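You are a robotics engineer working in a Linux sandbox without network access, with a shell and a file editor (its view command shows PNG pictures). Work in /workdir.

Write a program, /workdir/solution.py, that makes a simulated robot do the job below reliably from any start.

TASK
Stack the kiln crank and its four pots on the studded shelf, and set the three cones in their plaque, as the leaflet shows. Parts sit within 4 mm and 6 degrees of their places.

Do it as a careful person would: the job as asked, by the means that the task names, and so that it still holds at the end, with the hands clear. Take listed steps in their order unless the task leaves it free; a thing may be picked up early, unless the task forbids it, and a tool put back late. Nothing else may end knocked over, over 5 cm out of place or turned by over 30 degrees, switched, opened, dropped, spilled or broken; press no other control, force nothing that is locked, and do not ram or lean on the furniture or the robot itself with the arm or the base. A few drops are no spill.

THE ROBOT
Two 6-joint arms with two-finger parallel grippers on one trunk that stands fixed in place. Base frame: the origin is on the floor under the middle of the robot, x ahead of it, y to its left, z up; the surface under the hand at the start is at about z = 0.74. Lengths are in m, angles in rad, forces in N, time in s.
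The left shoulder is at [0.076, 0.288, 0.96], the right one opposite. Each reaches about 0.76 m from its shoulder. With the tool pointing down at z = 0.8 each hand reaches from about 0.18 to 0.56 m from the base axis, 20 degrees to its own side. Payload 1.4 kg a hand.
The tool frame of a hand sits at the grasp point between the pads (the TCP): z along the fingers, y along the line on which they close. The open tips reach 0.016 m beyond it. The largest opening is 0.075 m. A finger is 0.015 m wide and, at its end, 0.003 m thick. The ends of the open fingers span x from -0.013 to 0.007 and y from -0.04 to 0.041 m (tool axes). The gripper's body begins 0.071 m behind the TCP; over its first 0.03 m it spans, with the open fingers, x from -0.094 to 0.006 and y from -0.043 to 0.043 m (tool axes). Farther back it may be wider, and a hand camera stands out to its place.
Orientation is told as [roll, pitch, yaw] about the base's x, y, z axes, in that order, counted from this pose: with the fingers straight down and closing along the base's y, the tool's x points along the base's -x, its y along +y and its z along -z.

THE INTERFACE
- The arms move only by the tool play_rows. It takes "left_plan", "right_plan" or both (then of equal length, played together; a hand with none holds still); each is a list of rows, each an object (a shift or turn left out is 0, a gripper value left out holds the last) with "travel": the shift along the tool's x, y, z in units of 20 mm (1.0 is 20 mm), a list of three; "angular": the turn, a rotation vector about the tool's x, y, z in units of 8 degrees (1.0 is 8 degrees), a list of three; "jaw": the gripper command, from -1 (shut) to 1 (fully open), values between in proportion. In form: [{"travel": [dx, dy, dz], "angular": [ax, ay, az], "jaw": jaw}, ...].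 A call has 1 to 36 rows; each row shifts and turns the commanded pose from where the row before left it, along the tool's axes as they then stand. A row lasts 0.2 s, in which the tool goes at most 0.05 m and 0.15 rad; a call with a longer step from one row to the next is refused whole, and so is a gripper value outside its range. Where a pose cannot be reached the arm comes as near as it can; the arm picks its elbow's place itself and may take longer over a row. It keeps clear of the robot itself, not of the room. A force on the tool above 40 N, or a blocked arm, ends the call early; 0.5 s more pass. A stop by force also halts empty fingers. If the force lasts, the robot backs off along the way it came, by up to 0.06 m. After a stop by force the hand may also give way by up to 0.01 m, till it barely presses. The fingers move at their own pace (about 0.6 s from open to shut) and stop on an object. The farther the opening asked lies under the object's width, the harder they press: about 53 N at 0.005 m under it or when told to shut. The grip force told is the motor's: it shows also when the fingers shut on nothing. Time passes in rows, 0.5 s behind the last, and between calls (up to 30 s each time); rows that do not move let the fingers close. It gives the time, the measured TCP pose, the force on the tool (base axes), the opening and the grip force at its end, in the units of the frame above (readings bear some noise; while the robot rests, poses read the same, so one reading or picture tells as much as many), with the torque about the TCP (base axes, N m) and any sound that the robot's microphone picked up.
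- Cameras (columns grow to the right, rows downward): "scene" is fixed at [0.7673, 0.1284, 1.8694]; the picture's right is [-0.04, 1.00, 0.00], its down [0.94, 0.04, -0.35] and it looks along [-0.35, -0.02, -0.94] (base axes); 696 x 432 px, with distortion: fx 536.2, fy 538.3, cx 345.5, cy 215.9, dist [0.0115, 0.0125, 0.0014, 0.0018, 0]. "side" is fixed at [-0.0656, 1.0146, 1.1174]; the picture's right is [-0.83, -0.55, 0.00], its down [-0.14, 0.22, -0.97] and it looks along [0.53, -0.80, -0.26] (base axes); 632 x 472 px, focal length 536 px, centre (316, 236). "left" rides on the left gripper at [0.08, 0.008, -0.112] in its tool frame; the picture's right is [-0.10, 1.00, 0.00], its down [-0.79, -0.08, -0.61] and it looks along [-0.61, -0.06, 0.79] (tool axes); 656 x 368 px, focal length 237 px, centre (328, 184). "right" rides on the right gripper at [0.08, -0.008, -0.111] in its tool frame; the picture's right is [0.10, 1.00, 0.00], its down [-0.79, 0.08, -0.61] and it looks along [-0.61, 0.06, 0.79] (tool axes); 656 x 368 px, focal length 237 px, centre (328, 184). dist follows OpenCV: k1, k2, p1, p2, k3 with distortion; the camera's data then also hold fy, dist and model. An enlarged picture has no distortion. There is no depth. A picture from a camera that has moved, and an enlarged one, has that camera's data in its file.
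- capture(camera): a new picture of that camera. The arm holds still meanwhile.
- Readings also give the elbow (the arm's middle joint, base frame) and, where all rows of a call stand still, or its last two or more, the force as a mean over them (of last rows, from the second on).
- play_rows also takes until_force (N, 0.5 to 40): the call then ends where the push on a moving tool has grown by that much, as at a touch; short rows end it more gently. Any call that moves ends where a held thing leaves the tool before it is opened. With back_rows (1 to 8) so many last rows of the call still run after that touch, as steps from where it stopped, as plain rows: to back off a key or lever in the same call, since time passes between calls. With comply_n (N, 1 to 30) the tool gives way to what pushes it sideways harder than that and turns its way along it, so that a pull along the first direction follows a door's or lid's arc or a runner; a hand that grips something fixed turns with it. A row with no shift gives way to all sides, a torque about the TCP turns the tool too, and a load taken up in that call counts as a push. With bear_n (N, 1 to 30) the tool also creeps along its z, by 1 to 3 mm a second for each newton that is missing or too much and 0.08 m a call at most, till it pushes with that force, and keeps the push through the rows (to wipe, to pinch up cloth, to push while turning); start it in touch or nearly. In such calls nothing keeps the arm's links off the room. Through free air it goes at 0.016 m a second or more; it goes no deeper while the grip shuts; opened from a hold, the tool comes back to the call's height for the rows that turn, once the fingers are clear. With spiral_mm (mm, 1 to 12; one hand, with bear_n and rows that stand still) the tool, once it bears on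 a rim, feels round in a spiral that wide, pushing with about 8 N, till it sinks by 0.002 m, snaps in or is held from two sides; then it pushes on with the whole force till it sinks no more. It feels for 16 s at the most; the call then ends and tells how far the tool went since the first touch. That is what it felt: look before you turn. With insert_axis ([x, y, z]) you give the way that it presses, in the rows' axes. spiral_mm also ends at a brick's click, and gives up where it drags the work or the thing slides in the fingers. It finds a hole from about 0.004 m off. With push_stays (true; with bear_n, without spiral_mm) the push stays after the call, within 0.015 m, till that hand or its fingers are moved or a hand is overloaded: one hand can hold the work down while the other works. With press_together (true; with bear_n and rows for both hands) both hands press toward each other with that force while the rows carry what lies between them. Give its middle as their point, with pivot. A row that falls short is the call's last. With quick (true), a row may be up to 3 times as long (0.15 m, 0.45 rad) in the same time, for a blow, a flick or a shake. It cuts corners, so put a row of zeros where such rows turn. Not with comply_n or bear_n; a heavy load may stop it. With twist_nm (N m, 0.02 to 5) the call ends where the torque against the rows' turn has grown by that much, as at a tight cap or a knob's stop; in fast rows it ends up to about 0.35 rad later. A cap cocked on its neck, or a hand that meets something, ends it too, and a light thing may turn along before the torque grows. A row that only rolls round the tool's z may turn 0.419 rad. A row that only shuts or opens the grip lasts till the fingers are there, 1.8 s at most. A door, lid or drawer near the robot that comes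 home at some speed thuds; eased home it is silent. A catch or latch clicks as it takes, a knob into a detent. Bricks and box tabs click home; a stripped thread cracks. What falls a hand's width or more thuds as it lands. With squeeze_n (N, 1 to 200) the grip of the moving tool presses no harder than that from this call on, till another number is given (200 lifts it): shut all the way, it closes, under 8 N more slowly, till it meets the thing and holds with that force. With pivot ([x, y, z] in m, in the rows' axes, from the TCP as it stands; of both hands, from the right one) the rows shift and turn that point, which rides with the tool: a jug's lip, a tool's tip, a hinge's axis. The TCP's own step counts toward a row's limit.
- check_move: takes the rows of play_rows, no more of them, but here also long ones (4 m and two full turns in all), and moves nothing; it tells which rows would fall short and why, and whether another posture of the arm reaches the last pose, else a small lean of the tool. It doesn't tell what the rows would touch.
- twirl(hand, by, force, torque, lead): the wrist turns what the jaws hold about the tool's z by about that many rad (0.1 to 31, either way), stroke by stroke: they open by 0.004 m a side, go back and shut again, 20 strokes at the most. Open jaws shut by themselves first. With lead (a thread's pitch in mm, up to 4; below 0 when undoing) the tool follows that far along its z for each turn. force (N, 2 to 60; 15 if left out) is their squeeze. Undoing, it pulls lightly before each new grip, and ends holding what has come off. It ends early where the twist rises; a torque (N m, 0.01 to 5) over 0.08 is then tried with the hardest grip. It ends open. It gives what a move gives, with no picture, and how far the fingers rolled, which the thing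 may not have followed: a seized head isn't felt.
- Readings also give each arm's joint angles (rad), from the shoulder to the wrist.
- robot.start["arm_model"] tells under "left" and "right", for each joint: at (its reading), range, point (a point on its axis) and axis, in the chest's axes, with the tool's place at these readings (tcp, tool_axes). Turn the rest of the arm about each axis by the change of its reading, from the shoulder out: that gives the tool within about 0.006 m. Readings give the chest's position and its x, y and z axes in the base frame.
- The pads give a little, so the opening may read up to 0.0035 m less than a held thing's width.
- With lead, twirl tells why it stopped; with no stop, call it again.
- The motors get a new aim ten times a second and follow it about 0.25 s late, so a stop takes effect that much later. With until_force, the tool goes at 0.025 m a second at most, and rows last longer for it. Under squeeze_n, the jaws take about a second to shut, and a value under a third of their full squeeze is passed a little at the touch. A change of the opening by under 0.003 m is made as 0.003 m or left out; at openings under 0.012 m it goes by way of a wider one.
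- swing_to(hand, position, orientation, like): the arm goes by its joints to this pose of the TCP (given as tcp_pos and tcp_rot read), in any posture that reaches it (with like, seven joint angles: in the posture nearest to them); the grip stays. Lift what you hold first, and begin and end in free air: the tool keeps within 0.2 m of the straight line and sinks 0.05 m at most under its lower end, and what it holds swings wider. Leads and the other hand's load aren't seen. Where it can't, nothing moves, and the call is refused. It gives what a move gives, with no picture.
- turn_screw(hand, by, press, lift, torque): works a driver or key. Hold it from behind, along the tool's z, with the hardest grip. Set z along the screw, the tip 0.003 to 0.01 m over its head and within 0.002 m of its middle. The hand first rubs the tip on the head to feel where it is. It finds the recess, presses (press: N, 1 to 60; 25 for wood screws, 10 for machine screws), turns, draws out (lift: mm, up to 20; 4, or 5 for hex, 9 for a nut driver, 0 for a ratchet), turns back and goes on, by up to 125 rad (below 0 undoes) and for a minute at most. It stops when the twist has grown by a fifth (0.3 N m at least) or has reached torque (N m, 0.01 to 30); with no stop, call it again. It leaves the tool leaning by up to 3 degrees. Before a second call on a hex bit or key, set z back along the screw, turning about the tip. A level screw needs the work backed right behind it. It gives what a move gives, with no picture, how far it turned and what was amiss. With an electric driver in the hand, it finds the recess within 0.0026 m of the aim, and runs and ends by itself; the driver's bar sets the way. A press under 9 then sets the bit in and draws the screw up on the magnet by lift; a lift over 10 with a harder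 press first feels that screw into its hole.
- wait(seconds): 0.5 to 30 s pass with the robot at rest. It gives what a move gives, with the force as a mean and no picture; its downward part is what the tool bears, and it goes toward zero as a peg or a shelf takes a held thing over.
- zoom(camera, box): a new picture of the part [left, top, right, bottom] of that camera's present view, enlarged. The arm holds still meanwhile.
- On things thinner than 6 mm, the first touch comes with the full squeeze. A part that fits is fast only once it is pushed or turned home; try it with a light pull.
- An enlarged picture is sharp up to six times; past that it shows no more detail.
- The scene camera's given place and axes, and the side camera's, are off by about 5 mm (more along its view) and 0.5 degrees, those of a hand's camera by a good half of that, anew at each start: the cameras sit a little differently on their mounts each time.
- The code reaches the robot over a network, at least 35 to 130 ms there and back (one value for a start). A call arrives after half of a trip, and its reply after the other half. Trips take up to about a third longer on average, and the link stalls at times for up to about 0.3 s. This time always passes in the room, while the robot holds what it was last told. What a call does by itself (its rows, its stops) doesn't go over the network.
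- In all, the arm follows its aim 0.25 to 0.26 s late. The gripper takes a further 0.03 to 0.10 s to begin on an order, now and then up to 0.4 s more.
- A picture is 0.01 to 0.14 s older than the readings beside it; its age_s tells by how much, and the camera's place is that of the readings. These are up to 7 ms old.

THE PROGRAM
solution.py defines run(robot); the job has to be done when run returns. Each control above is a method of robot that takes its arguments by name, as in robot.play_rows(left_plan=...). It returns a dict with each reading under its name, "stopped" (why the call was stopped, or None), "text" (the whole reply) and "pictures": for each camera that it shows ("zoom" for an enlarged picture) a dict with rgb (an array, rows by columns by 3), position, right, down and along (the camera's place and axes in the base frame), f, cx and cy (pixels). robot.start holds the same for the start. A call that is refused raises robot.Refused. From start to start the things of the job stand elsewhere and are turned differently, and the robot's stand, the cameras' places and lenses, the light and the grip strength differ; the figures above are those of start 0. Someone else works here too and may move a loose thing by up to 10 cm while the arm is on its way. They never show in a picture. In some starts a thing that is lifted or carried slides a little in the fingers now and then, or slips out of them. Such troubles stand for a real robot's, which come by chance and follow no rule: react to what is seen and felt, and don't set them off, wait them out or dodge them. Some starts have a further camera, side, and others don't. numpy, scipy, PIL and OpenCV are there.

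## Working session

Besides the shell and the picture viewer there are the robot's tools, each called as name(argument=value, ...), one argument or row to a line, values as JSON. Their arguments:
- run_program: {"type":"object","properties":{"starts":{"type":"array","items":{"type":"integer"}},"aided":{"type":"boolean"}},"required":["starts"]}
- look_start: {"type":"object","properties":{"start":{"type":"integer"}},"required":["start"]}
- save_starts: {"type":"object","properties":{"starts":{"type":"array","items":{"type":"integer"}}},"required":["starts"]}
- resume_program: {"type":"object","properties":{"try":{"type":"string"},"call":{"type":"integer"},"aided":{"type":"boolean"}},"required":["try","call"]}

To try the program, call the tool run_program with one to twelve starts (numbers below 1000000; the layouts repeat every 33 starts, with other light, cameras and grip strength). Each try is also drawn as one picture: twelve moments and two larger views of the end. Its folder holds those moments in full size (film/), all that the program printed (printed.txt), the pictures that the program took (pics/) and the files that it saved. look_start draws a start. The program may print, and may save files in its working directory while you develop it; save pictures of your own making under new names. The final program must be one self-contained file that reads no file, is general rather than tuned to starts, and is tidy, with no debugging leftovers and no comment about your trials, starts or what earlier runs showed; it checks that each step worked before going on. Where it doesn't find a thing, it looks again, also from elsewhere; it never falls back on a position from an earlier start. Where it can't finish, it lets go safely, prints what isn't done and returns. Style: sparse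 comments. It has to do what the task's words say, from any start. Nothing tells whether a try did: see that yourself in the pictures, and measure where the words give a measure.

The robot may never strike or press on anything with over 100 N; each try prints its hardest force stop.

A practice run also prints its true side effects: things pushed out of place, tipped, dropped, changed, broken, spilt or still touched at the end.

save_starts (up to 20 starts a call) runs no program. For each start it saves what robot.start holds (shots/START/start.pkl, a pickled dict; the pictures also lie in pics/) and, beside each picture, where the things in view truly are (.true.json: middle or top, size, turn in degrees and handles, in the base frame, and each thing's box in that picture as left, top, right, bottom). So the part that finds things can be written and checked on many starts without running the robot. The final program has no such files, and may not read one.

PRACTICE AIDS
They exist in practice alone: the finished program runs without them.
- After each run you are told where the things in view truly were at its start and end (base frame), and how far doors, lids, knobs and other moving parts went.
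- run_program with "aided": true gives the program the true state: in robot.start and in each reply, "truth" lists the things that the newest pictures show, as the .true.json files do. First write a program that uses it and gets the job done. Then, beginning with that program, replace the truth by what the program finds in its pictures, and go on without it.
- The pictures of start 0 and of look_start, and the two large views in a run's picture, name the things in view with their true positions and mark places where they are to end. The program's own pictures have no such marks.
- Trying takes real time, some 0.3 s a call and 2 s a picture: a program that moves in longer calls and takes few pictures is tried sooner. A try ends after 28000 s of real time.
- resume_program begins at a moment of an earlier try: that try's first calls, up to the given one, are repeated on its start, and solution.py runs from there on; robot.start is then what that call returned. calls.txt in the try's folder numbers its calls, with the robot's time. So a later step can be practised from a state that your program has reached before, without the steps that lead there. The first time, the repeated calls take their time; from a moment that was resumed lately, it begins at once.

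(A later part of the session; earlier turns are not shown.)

```bash
cd /workdir && cat src/vision.py; cat dev.py; cat mk.sh sm.sh
```

```text
from shapes import *
import copy


def lookup(image, uv):
    """Bilinear values of an image at an array of pixel places."""
    flat = uv.reshape(-1, 2).astype(np.float32)
    count = len(flat)
    if count == 0:
        return np.zeros(uv.shape[:-1] + image.shape[2:], np.float32)
    flat = np.vstack([flat, np.zeros((-count % 1024, 2), np.float32)]).reshape(-1, 1024, 2)
    out = cv2.remap(image, flat, None, cv2.INTER_LINEAR, borderMode=cv2.BORDER_REPLICATE)
    return out.reshape((-1,) + image.shape[2:])[:count].reshape(uv.shape[:-1] + image.shape[2:])


class Eye:
    """A camera pose; R holds the picture's right, down and along as columns."""

    def __init__(self, p, R):
        self.p, self.R = np.array(p, float), np.array(R, float)


def eye_of(picture):
    u, _, vt = np.linalg.svd(np.c_[picture['right'], picture['down'], picture['along']])
    return Eye(picture['position'], u @ vt)


def lens_of(picture):
    """Focal length, centre and size, in pixels."""
    return float(picture['f']), np.array([picture['cx'], picture['cy']]), np.array(picture['rgb'].shape[1::-1])


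class View:
    """One undistorted picture, taken from an eye."""

    def __init__(self, picture, eye):
        self.eye, self.f = eye, float(picture['f'])
        self.centre = np.array([picture['cx'], picture['cy']]) - 0.5
        self.rgb = np.ascontiguousarray(picture['rgb'][:, :, :3]).astype(np.float32)
        self.size = np.array(self.rgb.shape[1::-1])
        self.lab = cv2.cvtColor(cv2.GaussianBlur(self.rgb, (0, 0), 0.8) / 255, cv2.COLOR_RGB2Lab)
        self.maps = {}

    def pixels(self, c):
        scale = self.f / np.maximum(c[..., 2], 1e-3)
        return np.stack([self.centre[k] + scale * c[..., k] for k in (0, 1)], -1)

    def project(self, pts):
        return self.pixels((np.asarray(pts) - self.eye.p) @ self.eye.R)

    def inside(self, uv, border=3):
        u, v, (right, bottom) = uv[..., 0], uv[..., 1], self.size - 1 - border
        return (u > border) & (v > border) & (u < right) & (v < bottom)

    def around(self, pts, border):
        """The part of the picture that shows these points, or None."""
        uv = self.project(pts)
        x0, y0 = np.clip(uv.min(0) - border, 0, self.size).astype(int)
        x1, y1 = np.clip(uv.max(0) + border, 0, self.size).astype(int)
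        if min(x1 - x0, y1 - y0) < 12:
            return None
        part = copy.copy(self)
        part.lab, tint = (np.ascontiguousarray(a[y0:y1, x0:x1]) for a in (self.lab, self.tint()))
        part.centre, part.size, part.maps = self.centre - [x0, y0], np.array([x1 - x0, y1 - y0]), {'tint': tint}
        return part

    def tint(self):
        """Log colour ratios and brightness, against the table's."""
        if 'tint' not in self.maps:
            c = np.log(cv2.GaussianBlur(self.rgb, (0, 0), 0.8) + 12)
            tint = np.dstack([c[..., 0] - c[..., 1], c[..., 2] - c[..., 1], c[..., 1]])
            table, some = np.float32([-0.28, 0.17, 5.1]), tint[::4, ::4].reshape(-1, 3)
            for reach in (0.16, 0.08):
                near = some[(np.abs(some - table) < [reach, reach, 0.6]).all(1)]
                table = np.median(near, 0) if len(near) > 0.02 * len(some) else table
            self.maps['tint'] = tint - table
        return self.maps['tint']

    def edge_map(self, spread):
        """Edge strength in eight directions, stacked downward and smeared by some pixels."""
        spread = max(1, int(round(spread)))
        if spread not in self.maps:
            gx, gy = (cv2.Sobel(self.lab, cv2.CV_32F, *d, scale=0.125) for d in ((1, 0), (0, 1)))
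            xx, yy, xy = (np.einsum('ijk,ijk->ij', a, b) for a, b in ((gx, gx), (gy, gy), (gx, gy)))
            size, norm = (xx + yy) / (xx + yy + 9), np.hypot(2 * xy, xx - yy) + 1e-6
            cos, sin = (xx - yy) / norm / 2, xy / norm
            disc = cv2.getStructuringElement(cv2.MORPH_ELLIPSE, (2 * (spread // 2) + 1,) * 2)
            layers = [np.square(0.5 + cos * math.cos(a) + sin * math.sin(a)) for a in np.arange(8) * math.pi / 4]
            layers = np.array([cv2.GaussianBlur(cv2.dilate(size * a * a * a, disc), (0, 0), 0.6 * spread) for a in layers], np.float32)
            self.maps[spread] = np.vstack(layers - 0.7 * layers.mean(0))
        return self.maps[spread]


def hidden(eye, pts, blockers):
    """Which points lie behind a body; the gripper's solids count a little larger than they are."""
    out = np.zeros(len(pts), bool)
    for b in blockers:
        e, local = b.local(eye.p), b.local(pts)
        grow = 0.001 if b.kind == 'gripper' else -0.00025
        for solid in b.shape.solids:
            out |= solid.hides(e, local, grow)
    return out


class Trace:
    """The edge samples of one body that one view should show."""

    def __init__(self, view, body, blockers, gap=4.0):
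        self.view, self.body = view, body
        rows = body.shape.contours(body.local(view.eye.p))
        self.pts, self.tan, self.ink = rows[:, :3], rows[:, 3:6], rows[:, 6]
        self.pts += np.clip(TABLE + PAINT - body.at(self.pts)[:, 2:], 0, PAINT) * body.R[2]
        uv, _, depth, stretch = self.image()
        walked = np.floor(np.cumsum(np.minimum(stretch * STEP / gap, 1)))
        self.keep(view.inside(uv) & (depth > 0.06) & (np.diff(walked, prepend=-1) > 0))
        if len(self.pts):
            self.keep(~hidden(view.eye, body.at(self.pts), [body] + [b for b in blockers if b is not body]))

    def keep(self, mask):
        self.pts, self.tan, self.ink = self.pts[mask], self.tan[mask], self.ink[mask]

    def image(self):
        """Pixels, edge normals, depths and pixels per metre along the edge."""
        v = self.view
        c = (self.body.at(self.pts) - v.eye.p) @ v.eye.R
        t = self.tan @ self.body.R.T @ v.eye.R
        z = np.maximum(c[:, 2:], 1e-3)
        d = v.f * (t[:, :2] - c[:, :2] * t[:, 2:] / z) / z
        stretch = np.linalg.norm(d, axis=1) + 1e-9
        return v.pixels(c), np.c_[-d[:, 1], d[:, 0]] / stretch[:, None], c[:, 2], stretch

    def match(self, reach):
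        """Looks along each normal for the best edge (or ink line) within reach pixels."""
        uv, n, depth, _ = self.image()
        reach = int(math.ceil(reach))
        t = np.arange(-reach - 1, reach + 2.0)
        side = np.array([-1.5, 0, 1.5])[None, None, :, None] * np.c_[n[:, 1], -n[:, 0]][:, None, None]
        line = uv[:, None, None] + t[None, :, None, None] * n[:, None, None] + side
        half = np.where(self.ink > 0, self.ink * self.view.f / depth * 0.5 + 1.5, 0.75)
        off = half[:, None, None, None] * n[:, None, None]
        a, b = (lookup(self.view.lab, line + s * off).mean(2) for s in (1, -1))
        g = np.linalg.norm(a - b, axis=2) / 1.5
        inked = self.ink > 0
        if inked.any():
            mid = lookup(self.view.lab, line[inked]).mean(2)
            g[inked] = np.maximum((a[inked] + b[inked])[..., 0] / 2 - mid[..., 0], 0) / 2
        lo, mid, hi = g[:, :-2], g[:, 1:-1], g[:, 2:]
        worth = (mid >= lo) * (mid > hi) * mid / (mid + 4) * np.exp(-(t[1:-1] / reach) ** 2 * 1.2)
        k = worth.argmax(1)
        lo, mid, hi, worth = (x[np.arange(len(k)), k] for x in (lo, mid, hi, worth))
        shift = t[1:-1][k] + np.clip(0.5 * (lo - hi) / np.minimum(lo - 2 * mid + hi, -1e-6), -0.5, 0.5)
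        self.found, self.normal = uv + shift[:, None] * n, n
        self.weight = (worth > 0) * mid ** 2 / (mid ** 2 + 4)

    def misses(self):
        return ((self.found - self.view.project(self.body.at(self.pts))) * self.normal).sum(1)

    def slopes(self, about):
        """Change of each sample along its normal, in pixels, for a shift of the body and a turn about a point."""
        v, world = self.view, self.body.at(self.pts)
        c = (world - v.eye.p) @ v.eye.R
        g = np.c_[self.normal, -(self.normal * c[:, :2]).sum(1) / c[:, 2]] * (v.f / c[:, 2:]) @ v.eye.R.T
        return np.c_[g, np.cross(world - about, g)], c[:, 2]


def doubt_of(shift=0.0, lift=0.0, lean=0.0, turn=0.0):
    return np.array([shift, shift, lift, lean, lean, turn])


def spread_of(doubt):
    """A square root of a pose covariance, with a column for each freedom."""
    return np.diag(doubt)[:, doubt > 0]


class Fit:
    """Moves an eye and some loose bodies, each within its spread, till their edges lie on the pictures' edges."""

    def __init__(self, views, bodies, loose, eye_spread, blockers=(), riders=(), gap=4.0):
        self.views, self.bodies, self.eye, self.gap = views, list(bodies), views[0].eye, gap
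        self.blockers, self.riders = list(bodies) + list(blockers), list(riders)
        self.slots, count = {}, 0
        for thing, spread in {self.eye: eye_spread, **loose}.items():
            self.slots[thing] = (slice(count, count + spread.shape[1]), spread)
            count += spread.shape[1]
        self.x = np.zeros(count)
        self.home = {t: (t.p.copy(), t.R.copy()) for t in list(self.slots) + self.riders}
        self.trace()

    def trace(self):
        traces = (Trace(v, b, self.blockers, self.gap) for v in self.views for b in self.bodies)
        self.traces = [t for t in traces if len(t.pts)]

    def twist(self, thing):
        if thing not in self.slots:
            return np.zeros(6)
        part, spread = self.slots[thing]
        return spread @ self.x[part]

    def place(self):
        for thing, (p, R) in self.home.items():
            d = self.twist(thing)
            thing.p, thing.R = p + d[:3], exp(d[3:]) @ R
        p, R = self.home[self.eye]
        turn = self.eye.R @ R.T
        for b in self.riders:
            b.p, b.R = self.eye.p + turn @ (b.p - p), turn @ b.R

    def undo(self):
        self.x[:] = 0
        self.place()

    def scores(self, thing, twists, spread):
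        """How well the edges would lie after each of many twists of the eye or of one body."""
        chosen = [b for b in self.bodies if b not in self.riders] if thing is self.eye else [thing]
        turns, score, count = Rotation.from_rotvec(twists[:, 3:]).as_matrix(), np.zeros(len(twists)), 1e-6
        traces = [t for t in self.traces if t.body in chosen]
        skip = 1 + sum(len(t.pts) for t in traces) * len(twists) // 3000000
        if thing is self.eye:
            M = (turns @ self.eye.R).swapaxes(1, 2)
            M = np.dstack([M, -M @ twists[:, :3, None]])
        else:
            M = np.dstack([self.eye.R.T @ turns, (thing.p - self.eye.p + twists[:, :3]) @ self.eye.R])
        for t in traces:
            v, n, pts = t.view, t.image()[1][::skip], t.body.at(t.pts[::skip]) - thing.p
            pts = np.c_[pts, np.ones(len(pts))].T.astype(np.float32)
            x, y, z = (M[:, k].astype(np.float32) @ pts for k in range(3))
            z = v.f / np.maximum(z, 1e-3)
            x, y = x * z + float(v.centre[0]), y * z + float(v.centre[1])
            x[(y < 1) | (y > int(v.size[1]) - 2)] = -9
            y += (np.round(np.arctan2(n[:, 1], n[:, 0]) * 8 / math.pi) % 8 * v.size[1]).astype(np.float32)
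            score += cv2.remap(v.edge_map(spread * (v.f / self.views[0].f) ** 0.8), x, y, cv2.INTER_LINEAR).sum(1)
            count += len(n)
        return score / count

    def sweep(self, thing, twists, spread):
        """Takes the likeliest of many twists."""
        part, factor = self.slots[thing]
        steps = twists @ np.linalg.pinv(factor).T
        self.x[part] += steps[np.argmax(self.scores(thing, twists, spread) - 0.002 * ((steps + self.x[part]) ** 2).sum(1))]
        self.place()
        self.trace()

    def anchor(self, body, p, R):
        """Counts a body's spread from another pose than the one it has."""
        part, spread = self.slots[body]
        self.home[body], self.x[part] = (p, R), np.linalg.pinv(spread) @ np.r_[body.p - p, log(body.R @ R.T)]

    def leap(self, body, twists, gain=0.08, spread=None):
        """Moves a body beyond its spread by the best of some twists, if it fits clearly better there."""
        d = twists[self.scores(body, twists, 2).argmax()]
        if spread is None and np.abs(d / doubt_of(0.002, 0.002, 0.07, 0.07)).max() < 1:
            return False
        x, (p, R), slot, before = self.x.copy(), self.home[body], self.slots[body], self.support([body])[0]
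        d, self.x[slot[0]] = d + self.twist(body), 0
        self.home[body], self.slots[body] = (p + d[:3], exp(d[3:]) @ R), slot if spread is None else (slot[0], spread)
        share, count = self.again((5, 3, 2)).support([body])
        if share >= max(before + gain, 0.5) and count >= 20:
            return True
        self.x, self.home[body], self.slots[body] = x, (p, R), slot
        self.again((3, 2))
        return False

    def again(self, reaches):
        self.place()
        self.trace()
        return self.settle(reaches)

    def without(self, bodies):
        """Settles anew with no regard to some bodies."""
        everything = self.bodies, self.blockers
        self.bodies, self.blockers = ([b for b in some if b not in bodies] for some in everything)
        self.again((5, 3, 2))
        self.bodies, self.blockers = everything
        self.trace()

    def settle(self, reaches=(6, 4, 3, 2)):
        self.info = np.eye(len(self.x))
        for i, reach in enumerate(reaches):
            if i == len(reaches) - 2:
                self.trace()
            for t in self.traces:
                t.match(reach)
            for cut in (1.0, 0.6, 0.4):
                self.info, pull = np.eye(len(self.x)), -self.x
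                for t in self.traces:
                    J = np.zeros((len(t.pts), len(self.x)))
                    slopes, depth = t.slopes(self.eye.p)
                    if t.body not in self.riders:
                        part, spread = self.slots[self.eye]
                        J[:, part] = -slopes @ spread
                    if t.body in self.slots:
                        part, spread = self.slots[t.body]
                        J[:, part] = t.slopes(t.body.p)[0] @ spread
                    r = t.misses()
                    w = t.weight / (1 + (r / (cut * reach)) ** 2) ** 2 / (1.5 + (0.0005 * t.view.f / depth) ** 2)
                    self.info += J.T @ (w[:, None] * J)
                    pull = pull + J.T @ (w * r)
                self.x = self.x + np.linalg.solve(self.info, pull)
                self.place()
        return self

    def covariance(self, thing):
        part, spread = self.slots[thing]
        return spread @ np.linalg.inv(self.info)[part, part] @ spread.T

    def support(self, bodies=None):
        """The share of the edge samples that lie on a clear edge, and their number."""
        good, count = 0.0, 0
        for t in self.traces:
            if bodies is None or t.body in bodies:
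                t.match(3)
                slack = 0.9 + 0.0002 * t.view.f / t.image()[2]
                good += (t.weight * (np.abs(t.misses()) < slack)).sum()
                count += len(t.pts)
        return good / max(count, 1), count


def grid(*axes):
    """All combinations of six (half range, step) pairs, as twists."""
    ticks = [np.arange(-round(a[0] / a[1]), round(a[0] / a[1]) + 1) * a[1] if a else np.zeros(1) for a in axes]
    return np.stack(np.meshgrid(*ticks, indexing='ij'), -1).reshape(-1, len(axes))
# dev harness: logs calls (for replay) and traces the job's steps
import sys,pickle,time,traceback,os,glob; sys.path.insert(0,'/workdir/src'); sys.path.insert(0,'/workdir')
import job as J, sight as S, arm as A, find as F_, vision as V
from job import *
from truth import bodies_of
np.set_printoptions(precision=1,suppress=True,linewidth=200)
ARMS=[]; KEEP=None; OUT=None; ROBOT=None; VIZ=None; T0=time.time()
def say(*a): print('[%d]'%ROBOT.n,*a,file=OUT,flush=True)
class Tap:
    def __init__(s,robot):
        s.r=robot; s.start=robot.start; s.Refused=robot.Refused; s.n=0; s.f=open('log.pkl','wb'); s.dump('start',{},robot.start); s.truth=robot.start.get('truth'); s.last=robot.start
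    def dump(s,n,kw,r):
        r=dict(r); r['pictures']={c:{**p,'rgb':cv2.imencode('.png',np.ascontiguousarray(p['rgb']),[cv2.IMWRITE_PNG_COMPRESSION,1])[1]} for c,p in r.get('pictures',{}).items()}
        pickle.dump((n,kw,r),s.f); s.f.flush()
    def __getattr__(s,n):
        def call(**kw):
            s.n+=1; r=getattr(s.r,n)(**kw); s.dump(n,kw,r); s.note(n,r); return r
        return call
    def note(s,n,r):
        s.truth=r.get('truth') or s.truth
        if 'time' in r:
            odd=[k+':'+str(r[k]) for k in r if k not in s.start and k not in('truth',) and 'allow a turn' not in k and 'mean force' not in k]
            if odd or r['stopped']: say('REPLY',r['stopped'],odd)
def read_log(path,want=None):
    with open(path,'rb') as f:
        for i in range(10**6):
            try: n,kw,r=pickle.load(f)
            except EOFError: return
            for p in r['pictures'].values() if want is None or i in want or i==0 else (): p['rgb']=cv2.imdecode(p['rgb'],cv2.IMREAD_UNCHANGED)
            yield n,kw,r
class End(BaseException): pass
class Replay(Tap):
    Refused=RuntimeError
    def __init__(s,path,stop=10**9,first=0): s.it=read_log(path,range(max(first-60,0),10**6)); s.start=next(s.it)[2]; s.n=0; s.truth=s.start.get('truth'); s.stop=stop
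    def __getattr__(s,n):
        def call(**kw):
            kind=lambda n,kw:n if n!='play_rows' else 'grip' if 'squeeze_n' in kw else 'move'
            x=s.__dict__.pop('ahead',None) or next(s.it,None); want=kind(n,kw)
            if x and kind(*x[:2])!='move' and want=='move' and s.__dict__.get('spare',0)<8: s.ahead=x; s.spare=s.__dict__.get('spare',0)+1; return s.lastmove
            s.spare=0; s.n+=1
            while x and kind(*x[:2])=='move' and want!='move':
                for a in ARMS: a.read(x[2]); a.carry()
                s.lastmove=x[2]; x=next(s.it,None); s.n+=1
            if x and x[0]=='play_rows': s.lastmove=x[2]
            if x is None or x[0]!=n or s.n>s.stop: say('END of replay',n,x and x[0]); raise End()
            s.note(n,x[2]); return x[2]
        return call
def wrap_method(cls,name,after=None,before=None):
    f=getattr(cls,name)
    def g(self,*a,**k):
        if before: before(self,*a,**k)
        t=time.time(); r=f(self,*a,**k)
        if after: after(self,r,time.time()-t,*a,**k)
        return r
    setattr(cls,name,g)
mm=lambda v:np.asarray(v)*1000
def on_look(s,fit,t,arm,focus=None,target=None):
    if fit is None: return say('  look FAILED',arm.hand)
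    m=''
    for b in (target,arm.held):
        if b is not None: m+=' %s %s %.2f/%d'%(b.kind,mm(fit.twist(b)),*fit.support([b]))
    say('  look',arm.hand[0],mm(fit.twist(fit.eye)),'%.2f/%d'%fit.support(),m,'SUSPECT '+str([(b.kind,'%.2f/%d'%fit.support([b])) for b in s.suspects]) if s.suspects else '','%.0fs'%t)
    if KEEP is not None: KEEP[ROBOT.n]=([(v,Eye(v.eye.p,v.eye.R)) for v in fit.views],[b.copy() for b in fit.blockers],arm.tool(),arm.held and fit.bodies.index(arm.held),arm.width)
    if VIZ and VIZ[0]<=ROBOT.n<=VIZ[1]:
        from viz import draw,tile
        tile([draw(v,fit.traces,1.5) for v in fit.views],'/workdir/tmp/v%d.png'%ROBOT.n,2)
def versus(room):
    T=bodies_of([t for t in ROBOT.truth or []]); P=[]
    for t in T:
        c=[b for b in room.all(t.kind) if np.linalg.norm((b.p-t.p)[:2])<0.03]
        if c: P.append((t,min(c,key=lambda b:np.linalg.norm((b.p-t.p)[:2]))))
    if len(P)<3: return ''
    a=np.array([t.p[:2] for t,b in P]); b=np.array([b.p[:2] for t,b in P]); a0=a-a.mean(0); b0=b-b.mean(0)
    th=math.atan2((b0[:,0]*a0[:,1]-b0[:,1]*a0[:,0]).sum(),(a0*b0).sum()); r=b0@rz(th)[:2,:2].T-a0
    return 'vs truth %d/%d shift %s turn %.1f rms %.1f max %.1f'%(len(P),len(T),mm(b.mean(0)-a.mean(0)),math.degrees(th),1000*np.sqrt((r**2).sum(1).mean()),1000*np.linalg.norm(r,axis=1).max())
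def on_pick(s,m):
    g=m.take.grasp; R=g.poses[1][1]
    say('PICK',m.body.kind,m.take.arm.hand,mm(m.body.p),'->',mm(m.goal.p),'tilt %d pt %s cost %.1f+%.1f'%(round(math.degrees(math.acos(-R[2,2]))),mm(g.point),m.take.cost,m.give.cost))
def install():
    wrap_method(Sight,'look',on_look)
    wrap_method(Sight,'survey',lambda s,r,t:say('survey %.0fs'%t,mm(s.room.corner),s.missing(),versus(s.room)))
    wrap_method(Sight,'lose',lambda s,r,t,b:say('LOST',b.kind,mm(b.p)))
    wrap_method(Sight,'admit',lambda s,r,t,b:hasattr(s,'surveyed') and say('FOUND',b.kind,mm(b.p),'lean %d'%math.degrees(b.lean)))
    wrap_method(Sight,'find_mount',lambda s,r,t,a:(setattr(s,'surveyed',1),say('mount',r,mm(a.x[PART['mount']]))))
    wrap_method(Job,'begin',lambda s,r,t:say('begun %.0fs'%t,s.sight.missing(),versus(s.room)))
    wrap_method(Job,'pick',None,on_pick); wrap_method(Job,'review',None,snap)
    wrap_method(Job,'place',lambda s,r,t,g,seat:say('PLACED',s.move.body.kind,mm(s.move.body.p-s.move.goal.p),'vs shelf',mm(s.room.one('shelf').local(s.move.body.p)),'yaw %.1f'%math.degrees(wrap(s.move.body.yaw-s.room.one('shelf').yaw,PERIODS.get(s.move.body.kind,1e-9))),'t=%.0f'%(time.time()-T0)))
    def leap(s,b,*a,f=Fit.leap):
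        p,R=b.p.copy(),b.R.copy(); s0=s.support([b])[0]; r=f(s,b,*a)
        if r: say('  LEAP',b.kind,mm(b.p-p),np.degrees(log(b.R@R.T)),'%.2f->%.2f/%d'%(s0,*s.support([b])))
        return r
    Fit.leap=leap
    wrap_method(Arm,'settle',lambda s,r,t,*a,**k:say('  settle',mm(r),'in',ROBOT.n-s.n0),lambda s,*a,**k:setattr(s,'n0',ROBOT.n))
    wrap_method(Arm,'grip',lambda s,r,t,w,*a:w==0 and say('  grip',round(s.width*1000,1),s.squeeze),lambda s,w,*a:w>0 and s.held is not None and say('  release at',mm(s.held.p),'force',s.force))
    wrap_method(Arm,'shift',lambda s,r,t,p,R,**k:say('    shift miss',mm(p-s.tool()[0]),mm(log(R@s.tool()[1].T)),'droop',mm(s.droop),'F',s.force))
    f=Trouble.__init__
    Trouble.__init__=lambda s,*a:(say('TROUBLE',*a),f(s,*a))[1]
class P(pickle.Pickler):
    def persistent_id(s,o):
        if isinstance(o,Tap): return 'robot'
        if isinstance(o,Shape):
            for k,v in SHAPES.items():
                if v is o: return k
class U(pickle.Unpickler):
    def persistent_load(s,k): return ROBOT if k=='robot' else SHAPES[k]
SNAPDIR='.'
def snap(job):
    ARMS[:]=job.arms
    os.makedirs(SNAPDIR+'/snap',exist_ok=True)
    with open(SNAPDIR+'/snap/%04d.pkl'%ROBOT.n,'wb') as f: P(f).dump(job)
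def run_dir(run): return glob.glob('/workdir/runs/%s*'%run)[0]
def load_snap(run,n):
    """the last snapshot at or before call n"""
    fs=[f for f in sorted(glob.glob(run_dir(run)+'/snap/*.pkl')) if int(f[-8:-4])<=n]
    if not fs: return None,0
    job=U(open(fs[-1],'rb')).load()
    for a in job.arms: a.__dict__.setdefault('gripped',a.load)
    return job,int(fs[-1][-8:-4])
def resumed(job):
    def run(robot):
        def make(r): J.Job=Job; job.begin=lambda:job.__dict__.pop('begin'); return job
        J.Job=make
        J.run(robot)
    return run
def main(robot,body=None,resume=None):
    global OUT,ROBOT,T0
    OUT=open('out.txt','w'); ROBOT=Tap(robot); T0=time.time()
    if not getattr(J,'installed',0): install(); J.installed=1
    if resume:
        job,n=load_snap(*resume); assert n==resume[1],n; body=resumed(job); open('base.txt','w').write('%s %d'%resume)
    try: (body or J.run)(ROBOT)
    except Exception: say(traceback.format_exc()); print(traceback.format_exc()[-300:])
    say('took %.0fs'%(time.time()-T0))
def replay(run,first=0,last=10**9,viz=False,save=False):
    global OUT,VIZ,ROBOT,SNAPDIR
    OUT=sys.stdout; VIZ=(first,last) if viz else None; d=run_dir(run); SNAPDIR=d if save else '/tmp'
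    ROBOT=Replay(d+'/log.pkl',last,first)
    if not getattr(J,'installed',0): install(); J.installed=1
    job,n=load_snap(run,first) if first or os.path.exists(d+'/base.txt') else (None,0)
    while ROBOT.n<n: ROBOT.n+=1; next(ROBOT.it)
    try: (resumed(job) if job else J.run)(ROBOT)
    except (End,Trouble): pass
    return job
if __name__=='__main__':
    a=sys.argv[1:]; flags=[x for x in a if x[0]=='-']; a=[x for x in a if x[0]!='-']
    import dev; dev.replay(a[0],*map(int,a[1:]),viz='-v' in flags,save='-s' in flags)
#!/bin/bash
# mk.sh [RUN CALL]: dev stub
if [ -n "$1" ]; then R=",resume=('$1',$2)"; fi
printf "import sys; sys.path.insert(0,'/workdir')\nimport dev\ndef run(robot): dev.main(robot$R)\n" > /workdir/solution.py
#!/bin/bash
# sm.sh RUN [from to]: summary of a run's log
awk -v a=${2:-0} -v b=${3:-99999} '{n=substr($1,2,length($1)-2)+0; if(n>=a&&n<=b) print}' /workdir/runs/$1/out.txt | grep -E "${4:-PICK|PLACED|TROUBLE|LOST|FOUND|LEAP|REPLY|FAILED|SUSPECT|took|begun|survey|Error}" | sed 's/droop \[[^]]*\]//; s/  */ /g; s/\[ /[/g' | cut -c1-170
```

```bash
cd /workdir && cat src/shapes.py; ls runs/ | tail -12; cat calls.py pics.py; ps aux | grep -c monitor; ps aux | head -30 | cut -c1-150
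```

```text
from kin import *

TABLE = 0.74
PAINT = 0.0013  # the table's coat hides this much of what stands on it
STEP = 0.0006
RING = 0.072
PLATE, SHELF_TOP, PEG = 0.012, 0.016, 0.0201
THIRDS = [math.pi / 2 + k * 2 * math.pi / 3 for k in range(3)]
STUDS = [RING * np.array([math.cos(a), math.sin(a), 0.0]) for a in THIRDS]
FINGER = [(0.0163, -0.0055, 0.0027), (-0.012, -0.029, 0.0075), (-0.058, -0.094, 0.029), (-0.068, -0.094, 0.029)]
FINGER_EDGES = [(0.0052, 0.0027, 0.0163), (0.0056, 0.0075, -0.0117), (0.0055, 0.0236, -0.05), (0.0039, 0.0004, 0.0164),
                (-0.0072, -0.0002, 0.0135), (-0.0434, 0.0015, -0.0288)]


def polygon(r, n, turn=0.0, at=(0.0, 0.0)):
    a = turn + np.arange(n) * 2 * math.pi / n
    return np.c_[np.cos(a), np.sin(a)] * r + np.asarray(at)[:2]


def oblong(hx, hy, at=(0.0, 0.0), turn=0.0):
    corners = np.array([[hx, hy], [-hx, hy], [-hx, -hy], [hx, -hy]])
    return corners @ rz(turn)[:2, :2].T + np.asarray(at)[:2]


def lifted(xy, z):
    return np.c_[xy, np.full(len(xy), z)]


class Solid:
    """The convex hull of some points, as planes."""

    def __init__(self, corners):
        self.corners = np.asarray(corners, float)
        planes = ConvexHull(self.corners).equations
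        self.planes = planes[np.unique(planes.round(5), axis=0, return_index=True)[1]]
        self.middle = (self.corners.min(0) + self.corners.max(0)) / 2
        self.radius = np.linalg.norm(self.corners - self.middle, axis=1).max()

    def depth(self, pts):
        """Distance outside (a lower bound near corners), negative inside."""
        return (self.planes[:, :3] @ pts.T + self.planes[:, 3:]).max(0)

    def hides(self, eye, pts, grow):
        """Which sight lines from eye to pts pass through the solid."""
        ray = pts - eye
        length = np.linalg.norm(ray, axis=1)
        along = np.clip(ray @ (self.middle - eye) / length ** 2, 0, 1)
        near = np.linalg.norm(eye + along[:, None] * ray - self.middle, axis=1) < self.radius + 0.005
        if near.any():
            start = self.planes[:, :3] @ eye + self.planes[:, 3] - grow
            rate = ray[near] @ self.planes[:, :3].T
            t = -start / np.where(np.abs(rate) < 1e-12, 1e-12, rate)
            enter = np.maximum(np.where(rate < 0, t, -1e9).max(1), 0)
            leave = np.minimum(np.where(rate >= 0, t, 1e9).min(1), 1)
            near[near] = enter < leave
        return near


class Shape:
    """Edges, turned walls and convex solids of a part, in its own frame (origin under its middle)."""

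    def __init__(self):
        self.rows, self.ridges, self.walls, self.balls, self.solids = [], [], [], [], []

    def line(self, a, b, ink=0.0, trim=0.0):
        a, b = np.asarray(a, float), np.asarray(b, float)
        length, d = np.linalg.norm(b - a), unit(b - a)
        s = np.arange(trim + STEP / 2, length - trim, STEP)[:, None]
        self.rows.append(np.c_[a + s * d, np.tile(d, (len(s), 1)), np.full(len(s), ink)])

    def ridge(self, a, b):
        """An edge of the last solid that is left out where it shows close beside the outline."""
        self.line(a, b)
        planes = self.solids[-1].planes
        self.ridges.append((self.rows.pop(), planes[np.abs(planes @ np.r_[(a + b) / 2, 1]) < 1e-6]))

    def outline(self, xy, z, ink=0.0, trim=0.001):
        pts = lifted(xy, z)
        for a, b in zip(pts, np.roll(pts, -1, 0)):
            self.line(a, b, ink, trim)

    def arc(self, at, z, r, first=0.0, last=2 * math.pi, ink=0.0):
        a = np.arange(first, last, STEP / r)
        c, s = np.cos(a), np.sin(a)
        self.rows.append(np.c_[at[0] + r * c, at[1] + r * s, 0 * a + z, -s, c, 0 * a, 0 * a + ink])

    def prism(self, xy, z0, z1, top=None):
        self.solids.append(Solid(np.vstack([lifted(xy, z0), lifted(xy if top is None else top, z1)])))

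    def turned(self, at, z0, z1, r0, r1):
        self.walls.append((at[0], at[1], z0, z1, r0, r1))
        self.prism(polygon(r0, 14, 0, at), z0, z1, polygon(r1, 14, 0, at))

    def slab(self, hx, hy, height, corner, at=(0.0, 0.0), dip=0.0):
        inner = oblong(hx - corner, hy - corner, at)
        for z in (0.0, height):
            self.outline(oblong(hx, hy, at), z, trim=corner)
        for k, c in enumerate(inner):
            self.arc(c, height, corner, k * math.pi / 2, (k + 1) * math.pi / 2)
        self.prism(np.vstack([polygon(corner, 8, 0, c) for c in inner]), 0, height - dip)

    def peg(self, at, z0, z1, z2, r, tip):
        self.turned(at, z0, z1, r, r)
        self.turned(at, z1, z2, r, tip)
        self.arc(at, z0, r)
        self.arc(at, z2, tip)

    def done(self):
        self.edges = np.vstack(self.rows)
        self.corners = np.vstack([s.corners for s in self.solids])
        self.height = self.corners[:, 2].max()
        self.radius = np.hypot(*self.corners[:, :2].T).max()
        self.cover = ball_cover(self)
        return self

    def contours(self, eye):
        """Edge samples (point, tangent, ink width), with the outlines of round walls as seen from eye."""
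        rows = [self.edges]
        for ridge, planes in self.ridges:
            facing = planes @ np.r_[eye, 1] / np.linalg.norm(eye)
            if facing.min() < 0 < facing.max() or facing.min() > 0.3:
                rows.append(ridge)
        for x, y, z0, z1, r0, r1 in self.walls:
            z = np.arange(z0 + STEP / 2, z1, STEP)
            slope = (r1 - r0) / (z1 - z0)
            r = r0 + slope * (z - z0)
            c = (r0 + slope * (eye[2] - z0)) / max(math.hypot(eye[0] - x, eye[1] - y), 1e-6)
            for sign in (1, -1) if abs(c) < 1 else ():
                a = math.atan2(eye[1] - y, eye[0] - x) + sign * math.acos(c)
                d = unit(np.array([slope * math.cos(a), slope * math.sin(a), 1.0]))
                rows.append(np.c_[x + r * math.cos(a), y + r * math.sin(a), z, np.tile(d, (len(z), 1)), 0 * z])
        for z, r, squash, z0, z1 in self.balls:
            scale = np.array([r, r, r * squash])
            e = (eye - z * UP) / scale
            u = unit(np.cross(e, [0.3, 0.2, 0.1]))
            v = unit(np.cross(e, u))
            a = np.arange(0, 2 * math.pi, STEP / r)[:, None]
            pts = (e / (e @ e) + math.sqrt(1 - 1 / (e @ e)) * (np.cos(a) * u + np.sin(a) * v)) * scale + z * UP
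            tan = (np.cos(a) * v - np.sin(a) * u) * scale / r
            rows.append(np.c_[pts, tan, 0 * a][(pts[:, 2] > z0) & (pts[:, 2] < z1)])
        return np.vstack(rows)


def make_shelf(hx=0.0999, hy=0.113, shift=-0.0228, top=0.016, circle=0.0314, ring=RING, place=-0.1025, px=0.0496, py=0.0183,
               r=0.0055, tip=0.003, z1=0.0037, z2=0.008):
    s = Shape()
    s.slab(hx, hy, top, 0.008, (0, shift))
    s.arc((0, 0), top, circle, ink=0.001)
    s.outline(oblong(px, py, (0, place)), top, ink=0.001, trim=0.002)
    for at in STUDS:
        s.peg(at * ring / RING, top, top + z1, top + z2, r, tip)
    return s.done()


def make_pillar(body, r=0.0124, peg=0.0055, tip=0.003, z1=0.016, z2=PEG):
    s = Shape()
    s.turned((0, 0), 0, body, r, r)
    s.arc((0, 0), 0, r)
    s.arc((0, 0), body, r)
    s.peg((0, 0), body, body + z1, body + z2, peg, tip)
    return s.done()


def make_pot(height, r, inner, foot, heel, lip):
    s = Shape()
    s.turned((0, 0), 0, heel, foot, r)
    s.turned((0, 0), heel, height - lip, r, r)
    for z, radius in ((0, foot), (height - lip, r), (height, inner)):
        s.arc((0, 0), z, radius)
    return s.done()


def make_bowl(height=0.0412, r=0.0277, middle=0.0232, squash=1.05, mouth=0.0192, foot=0.0165):
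    s = Shape()
    s.balls.append((middle, r, squash, 0.002, height - 0.001))
    s.arc((0, 0), 0, foot)
    s.arc((0, 0), height, mouth)
    levels = np.linspace(0, height - 0.001, 6)
    radii = r * np.sqrt(np.clip(1 - ((levels - middle) / (r * squash)) ** 2, 0.1, 1))
    s.solids.append(Solid(np.vstack([lifted(polygon(a, 12), z) for z, a in zip(levels, radii)])))
    return s.done()


def make_setter(top=PLATE, hub=0.0309, half=0.0111, eye=0.0154, hole=0.0067, ring=RING):
    s = Shape()
    s.prism(polygon(hub, 20), 0, top)
    gap, neck = math.asin(half / hub) + 0.04, math.asin(half / eye) + 0.08
    for a, at in zip(THIRDS, STUDS):
        at = at * ring / RING
        s.prism(oblong(ring / 2, half, at / 2, a), 0, top)
        s.prism(polygon(eye, 14, 0, at), 0, top)
        s.arc(at, top, hole)
        for z in (0, top):
            s.arc((0, 0), z, hub, a + gap, a + 2 * math.pi / 3 - gap)
            s.arc(at, z, eye, a - math.pi + neck, a + math.pi - neck)
            for y in (half, -half):
                s.line(rz(a) @ [hub, y, z], rz(a) @ [ring - 0.0115, y, z])
    return s.done()


def make_holder(hx, hy, top, pitch, socket, shift=0.002):
    s = Shape()
    s.slab(hx, hy, top, 0.003, dip=0.0008)
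    for k in (-1, 0, 1):
        s.outline(polygon(socket, 3, -math.pi / 2, (k * pitch, shift)), top - 0.0008)
    return s.done()


def make_cone(height=0.06, foot=0.00866, tip=0.00375):
    s = Shape()
    low, high = polygon(foot, 3, -math.pi / 2), polygon(tip, 3, -math.pi / 2)
    s.prism(low, 0, height, high)
    s.outline(low, 0)
    s.outline(high, height, trim=0.0005)
    for a, b in zip(lifted(low, 0), lifted(high, height)):
        s.ridge(a, b)
    return s.done()


def finger_corners(width, side, rows):
    return np.array([(x, side * (width / 2 + t), z) for x, t, z in rows])


def make_finger_edges(width):
    s = Shape()
    for side in (-1, 1):
        c = finger_corners(width, side, FINGER_EDGES)
        for a, b in ((0, 1), (1, 2), (3, 4), (4, 5)):
            s.line(c[a], c[b], trim=0.002)
        s.line(c[0], c[3], trim=0.0006)
    s.edges = np.vstack(s.rows)
    return s


def make_gripper(width):
    s = Shape()
    for side in (-1, 1):
        levels = [finger_corners(width, side, [(x, t, z) for x in (far, 0.0056) for t in (0, thick)])
                  for z, far, thick in FINGER]
        s.solids += [Solid(np.vstack(levels[:2])), Solid(np.vstack(levels[1:]))]
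    s.prism(oblong(0.05, 0.046, (-0.044, 0)), -0.09, -0.062)
    return s


def ball_cover(shape):
    """Small balls over a part, in its own frame."""
    pts = np.vstack([s.corners * [1, 1, k] + s.middle * UP * (1 - k) for s in shape.solids for k in (1, 0.33)])
    pts = np.vstack([pts, shape.edges[::20, :3]])
    pts = pts[np.unique(np.round(pts / [0.01, 0.01, 0.004]), axis=0, return_index=True)[1]]
    return np.c_[pts, np.full(len(pts), 0.001)]


class Body:
    """A shape at a pose in the room."""

    def __init__(self, kind, shape, p, R=None):
        self.kind, self.shape = kind, shape
        self.p, self.R = np.array(p, float), np.eye(3) if R is None else np.array(R, float)
        self.doubt, self.slack = np.zeros(6), 0.0035

    @property
    def yaw(self):
        return math.atan2(self.R[1, 0], self.R[0, 0])

    @property
    def lean(self):
        return math.acos(min(self.R[2, 2], 1.0))

    def at(self, local):
        return np.asarray(local) @ self.R.T + self.p

    def local(self, pts):
        return (np.asarray(pts) - self.p) @ self.R

    def copy(self, p=None, R=None):
        return Body(self.kind, self.shape, self.p if p is None else p, self.R if R is None else R)


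SHAPES = {
    'shelf': make_shelf(), 'setter': make_setter(), 'tall': make_pillar(0.07), 'short': make_pillar(0.04),
    'blue': make_pot(0.0562, 0.0269, 0.0227, 0.025, 0.0034, 0.0003), 'pink': make_pot(0.0302, 0.028, 0.0238, 0.0254, 0.0028, 0.0001),
    'yellow': make_bowl(),
    'plaque': make_holder(0.045, 0.015, 0.0159, 0.028, 0.0102), 'rack': make_holder(0.055, 0.02, 0.0158, 0.036, 0.011),
    'red': make_cone(),
}
SHAPES.update(green=SHAPES['pink'], teal=SHAPES['red'], purple=SHAPES['red'])
011_start0
012_start0
012_start1
012_start2
013_start0
014_start0
015_start1
015_start2
015_start3
015_start4
015_start5
015_start6
import sys,glob,numpy as np; from dev import read_log
run,a,b=sys.argv[1],int(sys.argv[2]),int(sys.argv[3])
for i,(n,kw,r) in enumerate(read_log(glob.glob('runs/%s*/log.pkl'%run)[0],())):
    if i>b: break
    if i>=a and n=='play_rows':
        h='left' if 'left_plan' in kw else 'right'; P=kw[h+'_plan']
        print(i,h,len(P),P[0].get('jaw',''),{k:v for k,v in kw.items() if 'plan' not in k},'t',r['time'],r[h+'_tcp_pos'],'w',r[h+'_width'],r[h+'_finger_force'],r[h+'_force'],r['stopped'] or '')
    elif i>=a: print(i,n,kw)
# pics.py RUN out cols scale n1 n2 ...: montage of the logged pictures of these calls
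import sys,glob; from dev import read_log; import cv2,numpy as np
from viz import tile
run,out,cols,scale=sys.argv[1:5]; want=list(map(int,sys.argv[5:])); ims={}
for i,(n,kw,r) in enumerate(read_log(glob.glob('runs/%s*/log.pkl'%run)[0],want)):
    if i in want and n!='start':
        for p in r['pictures'].values():
            im=np.ascontiguousarray(p['rgb'][:,:,2::-1]); cv2.putText(im,str(i),(4,18),0,0.6,(0,255,255),2); ims[i]=im
    if i>=max(want): break
tile([ims[i] for i in want if i in ims],out,int(cols),float(scale))
1
USER       PID %CPU %MEM    VSZ   RSS TTY      STAT START   TIME COMMAND
root         1  0.3  0.2  62392 11844 ?        S<Ll 16:27   1:01 /process_api --firecracker-init --addr 0.0.0.0:2024 --max-ws-buffer-size 32768 --bloc
root         2  0.0  0.0      0     0 ?        S    16:27   0:00 [kthreadd]
root         3  0.0  0.0      0     0 ?        S    16:27   0:00 [pool_workqueue_release]
root         4  0.0  0.0      0     0 ?        I<   16:27   0:00 [kworker/R-rcu_gp]
root         5  0.0  0.0      0     0 ?        I<   16:27   0:00 [kworker/R-sync_wq]
root         6  0.0  0.0      0     0 ?        I<   16:27   0:00 [kworker/R-kvfree_rcu_reclaim]
root         7  0.0  0.0      0     0 ?        I<   16:27   0:00 [kworker/R-slub_flushwq]
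root         8  0.0  0.0      0     0 ?        I<   16:27   0:00 [kworker/R-netns]
root        10  0.0  0.0      0     0 ?        I<   16:27   0:00 [kworker/0:0H-kblockd]
root        13  0.0  0.0      0     0 ?        I<   16:27   0:00 [kworker/R-mm_percpu_wq]
root        14  0.0  0.0      0     0 ?        S    16:27   0:00 [ksoftirqd/0]
root        15  0.0  0.0      0     0 ?        I    16:27   0:02 [rcu_preempt]
root        16  0.0  0.0      0     0 ?        S    16:27   0:00 [rcu_exp_par_gp_kthread_worker/0]
root        17  0.0  0.0      0     0 ?        S    16:27   0:00 [rcu_exp_gp_kthread_worker]
root        18  0.0  0.0      0     0 ?        S    16:27   0:00 [migration/0]
root        19  0.0  0.0      0     0 ?        I<   16:27   0:00 [kworker/R-vmap_drain]
root        20  0.0  0.0      0     0 ?        I<   16:27   0:00 [kworker/R-vmap_drain_helpers]
root        21  0.0  0.0      0     0 ?        S    16:27   0:00 [cpuhp/0]
root        22  0.0  0.0      0     0 ?        S    16:27   0:00 [cpuhp/1]
root        23  0.0  0.0      0     0 ?        S    16:27   0:00 [migration/1]
root        24  0.0  0.0      0     0 ?        S    16:27   0:00 [ksoftirqd/1]
root        26  0.0  0.0      0     0 ?        I<   16:27   0:00 [kworker/1:0H-kblockd]
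root        27  0.0  0.0      0     0 ?        S    16:27   0:00 [kdevtmpfs]
root        28  0.0  0.0      0     0 ?        I<   16:27   0:00 [kworker/R-inet_frag_wq]
root        29  0.0  0.0      0     0 ?        I    16:27   0:00 [rcu_tasks_kthread]
root        30  0.0  0.0      0     0 ?        I    16:27   0:00 [rcu_tasks_rude_kthread]
root        31  0.0  0.0      0     0 ?        I<   16:27   0:00 [kworker/R-cgroup_pidlist_destroy]
root        32  0.0  0.0      0     0 ?        S    16:27   0:00 [kauditd]
root        33  0.0  0.0      0     0 ?        S<   16:27   0:00 [pr/ttyS0]
```

```bash
cd /workdir && ./sm.sh 015_start1 500 2000
```

```text
[514] PLACED setter [0.4 0.7 0. ] vs shelf [-2.1 2.1 190. ] yaw -0.2 t=1327
[514] PICK yellow left [284.3 -237.4 740. ] -> [510.5 87.6 942. ] tilt 35 pt [0. 0. 23.5] cost 0.0+0.3
[543] PLACED yellow [0.5 0.4 0. ] vs shelf [-1.1 1.5 202. ] yaw 0.0 t=1417
[543] PICK plaque left [323.7 123.2 740. ] -> [407. 91.4 756. ] tilt 30 pt [0. 0. 9.] cost 0.6+5.9
[545] REPLY stopped in row 4 (left hand): the held thing left the tool; the commanded pose is now the measured one ['stopped in row 4 (left hand):the held thing left the 
[545] TROUBLE the left arm was stopped: stopped in row 4 (left hand): the held thing left the tool; the commanded pose is now the measured one
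[547] PICK plaque left [323.7 123.2 740. ] -> [407. 91.4 756. ] tilt 30 pt [-14. 0. 9.] cost 2.1+6.5
[581] PLACED plaque [0.7 -1. 0. ] vs shelf [1.7 -101.4 16. ] yaw 0.0 t=1528
[581] PICK red right [358.9 -165.7 745.1] -> [411. 118.3 761.1] tilt 41 pt [0. -1.5 42. ] cost 0.1+0.1
[597] look r [-0.1 0.3 -0. -0.1 -0.3 -0.5] 0.89/2229 red [-0.1 0.3 0. 7.1 1.3 6. ] 0.96/173 SUSPECT [('yellow', '0.26/34')] 12s
[598] look r [0. 0.1 0.1 0.3 0.1 0. ] 0.88/1685 red [0. 0.3 0.1 6.5 -0.2 2.4] 0.99/41 SUSPECT [('yellow', '0.30/33')] 10s
[598] LOST yellow [511. 88. 942.]
[598] FOUND yellow [517.4 83.1 942. ] lean 0
[630] PLACED red [-68.8 -323.5 -21.1] vs shelf [295.9 -155.3 0. ] yaw -29.6 t=1770
[630] PICK yellow right [518.5 82.3 942. ] -> [510.1 86.5 942. ] tilt 65 pt [0. 0. 23.5] cost 0.1+0.1
[660] PLACED yellow [2.2 0.8 0. ] vs shelf [-3.1 3. 202. ] yaw -0.0 t=1836
[660] PICK red left [342.1 -205.2 740. ] -> [411.5 118.2 761.1] tilt 50 pt [0. -1.5 42. ] cost 0.5+0.0
[677] LEAP red [1.3 -3.6 0.3] [-4.9 -1.7 0.3] 0.80->0.94/196
[691] LEAP red [1. -1. 0.] [0. 0. -5.8] 0.87->0.93/56
[692] PLACED red [-0. -0.2 0. ] vs shelf [-26.6 -99.8 21.1] yaw -6.7 t=1922
[692] PICK teal right [396. -104.2 745.1] -> [410. 90.3 761.1] tilt 20 pt [0. -1.5 42. ] cost 0.5+2.6
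[753] TROUBLE the teal does not go home
[771] PLACED teal [1.2 0. 0. ] vs shelf [0.8 -99. 21.1] yaw -0.5 t=2131
[771] PICK purple right [377.3 -134.7 745.1] -> [409.7 61.9 761.1] tilt 46 pt [0. -1.5 42. ] cost 0.7+1.0
[799] LEAP purple [1.1 1. 0. ] [0. 0. 6.] 0.92->0.99/57
[800] PLACED purple [-0.2 1.9 0. ] vs shelf [27.2 -98.9 21.1] yaw 7.2 t=2234
[800] PICK purple right [409.6 63.8 761.1] -> [409.1 63.6 761.1] tilt 50 pt [0. -1.5 42. ] cost 1.9+1.3
[860] TROUBLE the purple does not go home
[912] TROUBLE the purple does not go home
[956] TROUBLE the purple does not go home
[972] LEAP rack [-3.9 2.2 0. ] [0. 0. -0.8] 0.40->0.99/73
[992] PLACED purple [-66.7 -3.8 -21.1] vs shelf [35.2 -163.4 0. ] yaw -1.0 t=2895
[992] PICK purple left [342.4 59.8 740. ] -> [411. 70.9 761.1] tilt 41 pt [0. -1.5 42. ] cost 2.4+2.0
[998] LEAP teal [0.8 0.7 0. ] [0. 0. 0.2] 0.14->0.93/84
[1031] PLACED purple [-0.7 -0.4 0. ] vs shelf [21.8 -96.9 21.1] yaw -0.2 t=3033
[1040] took 3050s
```

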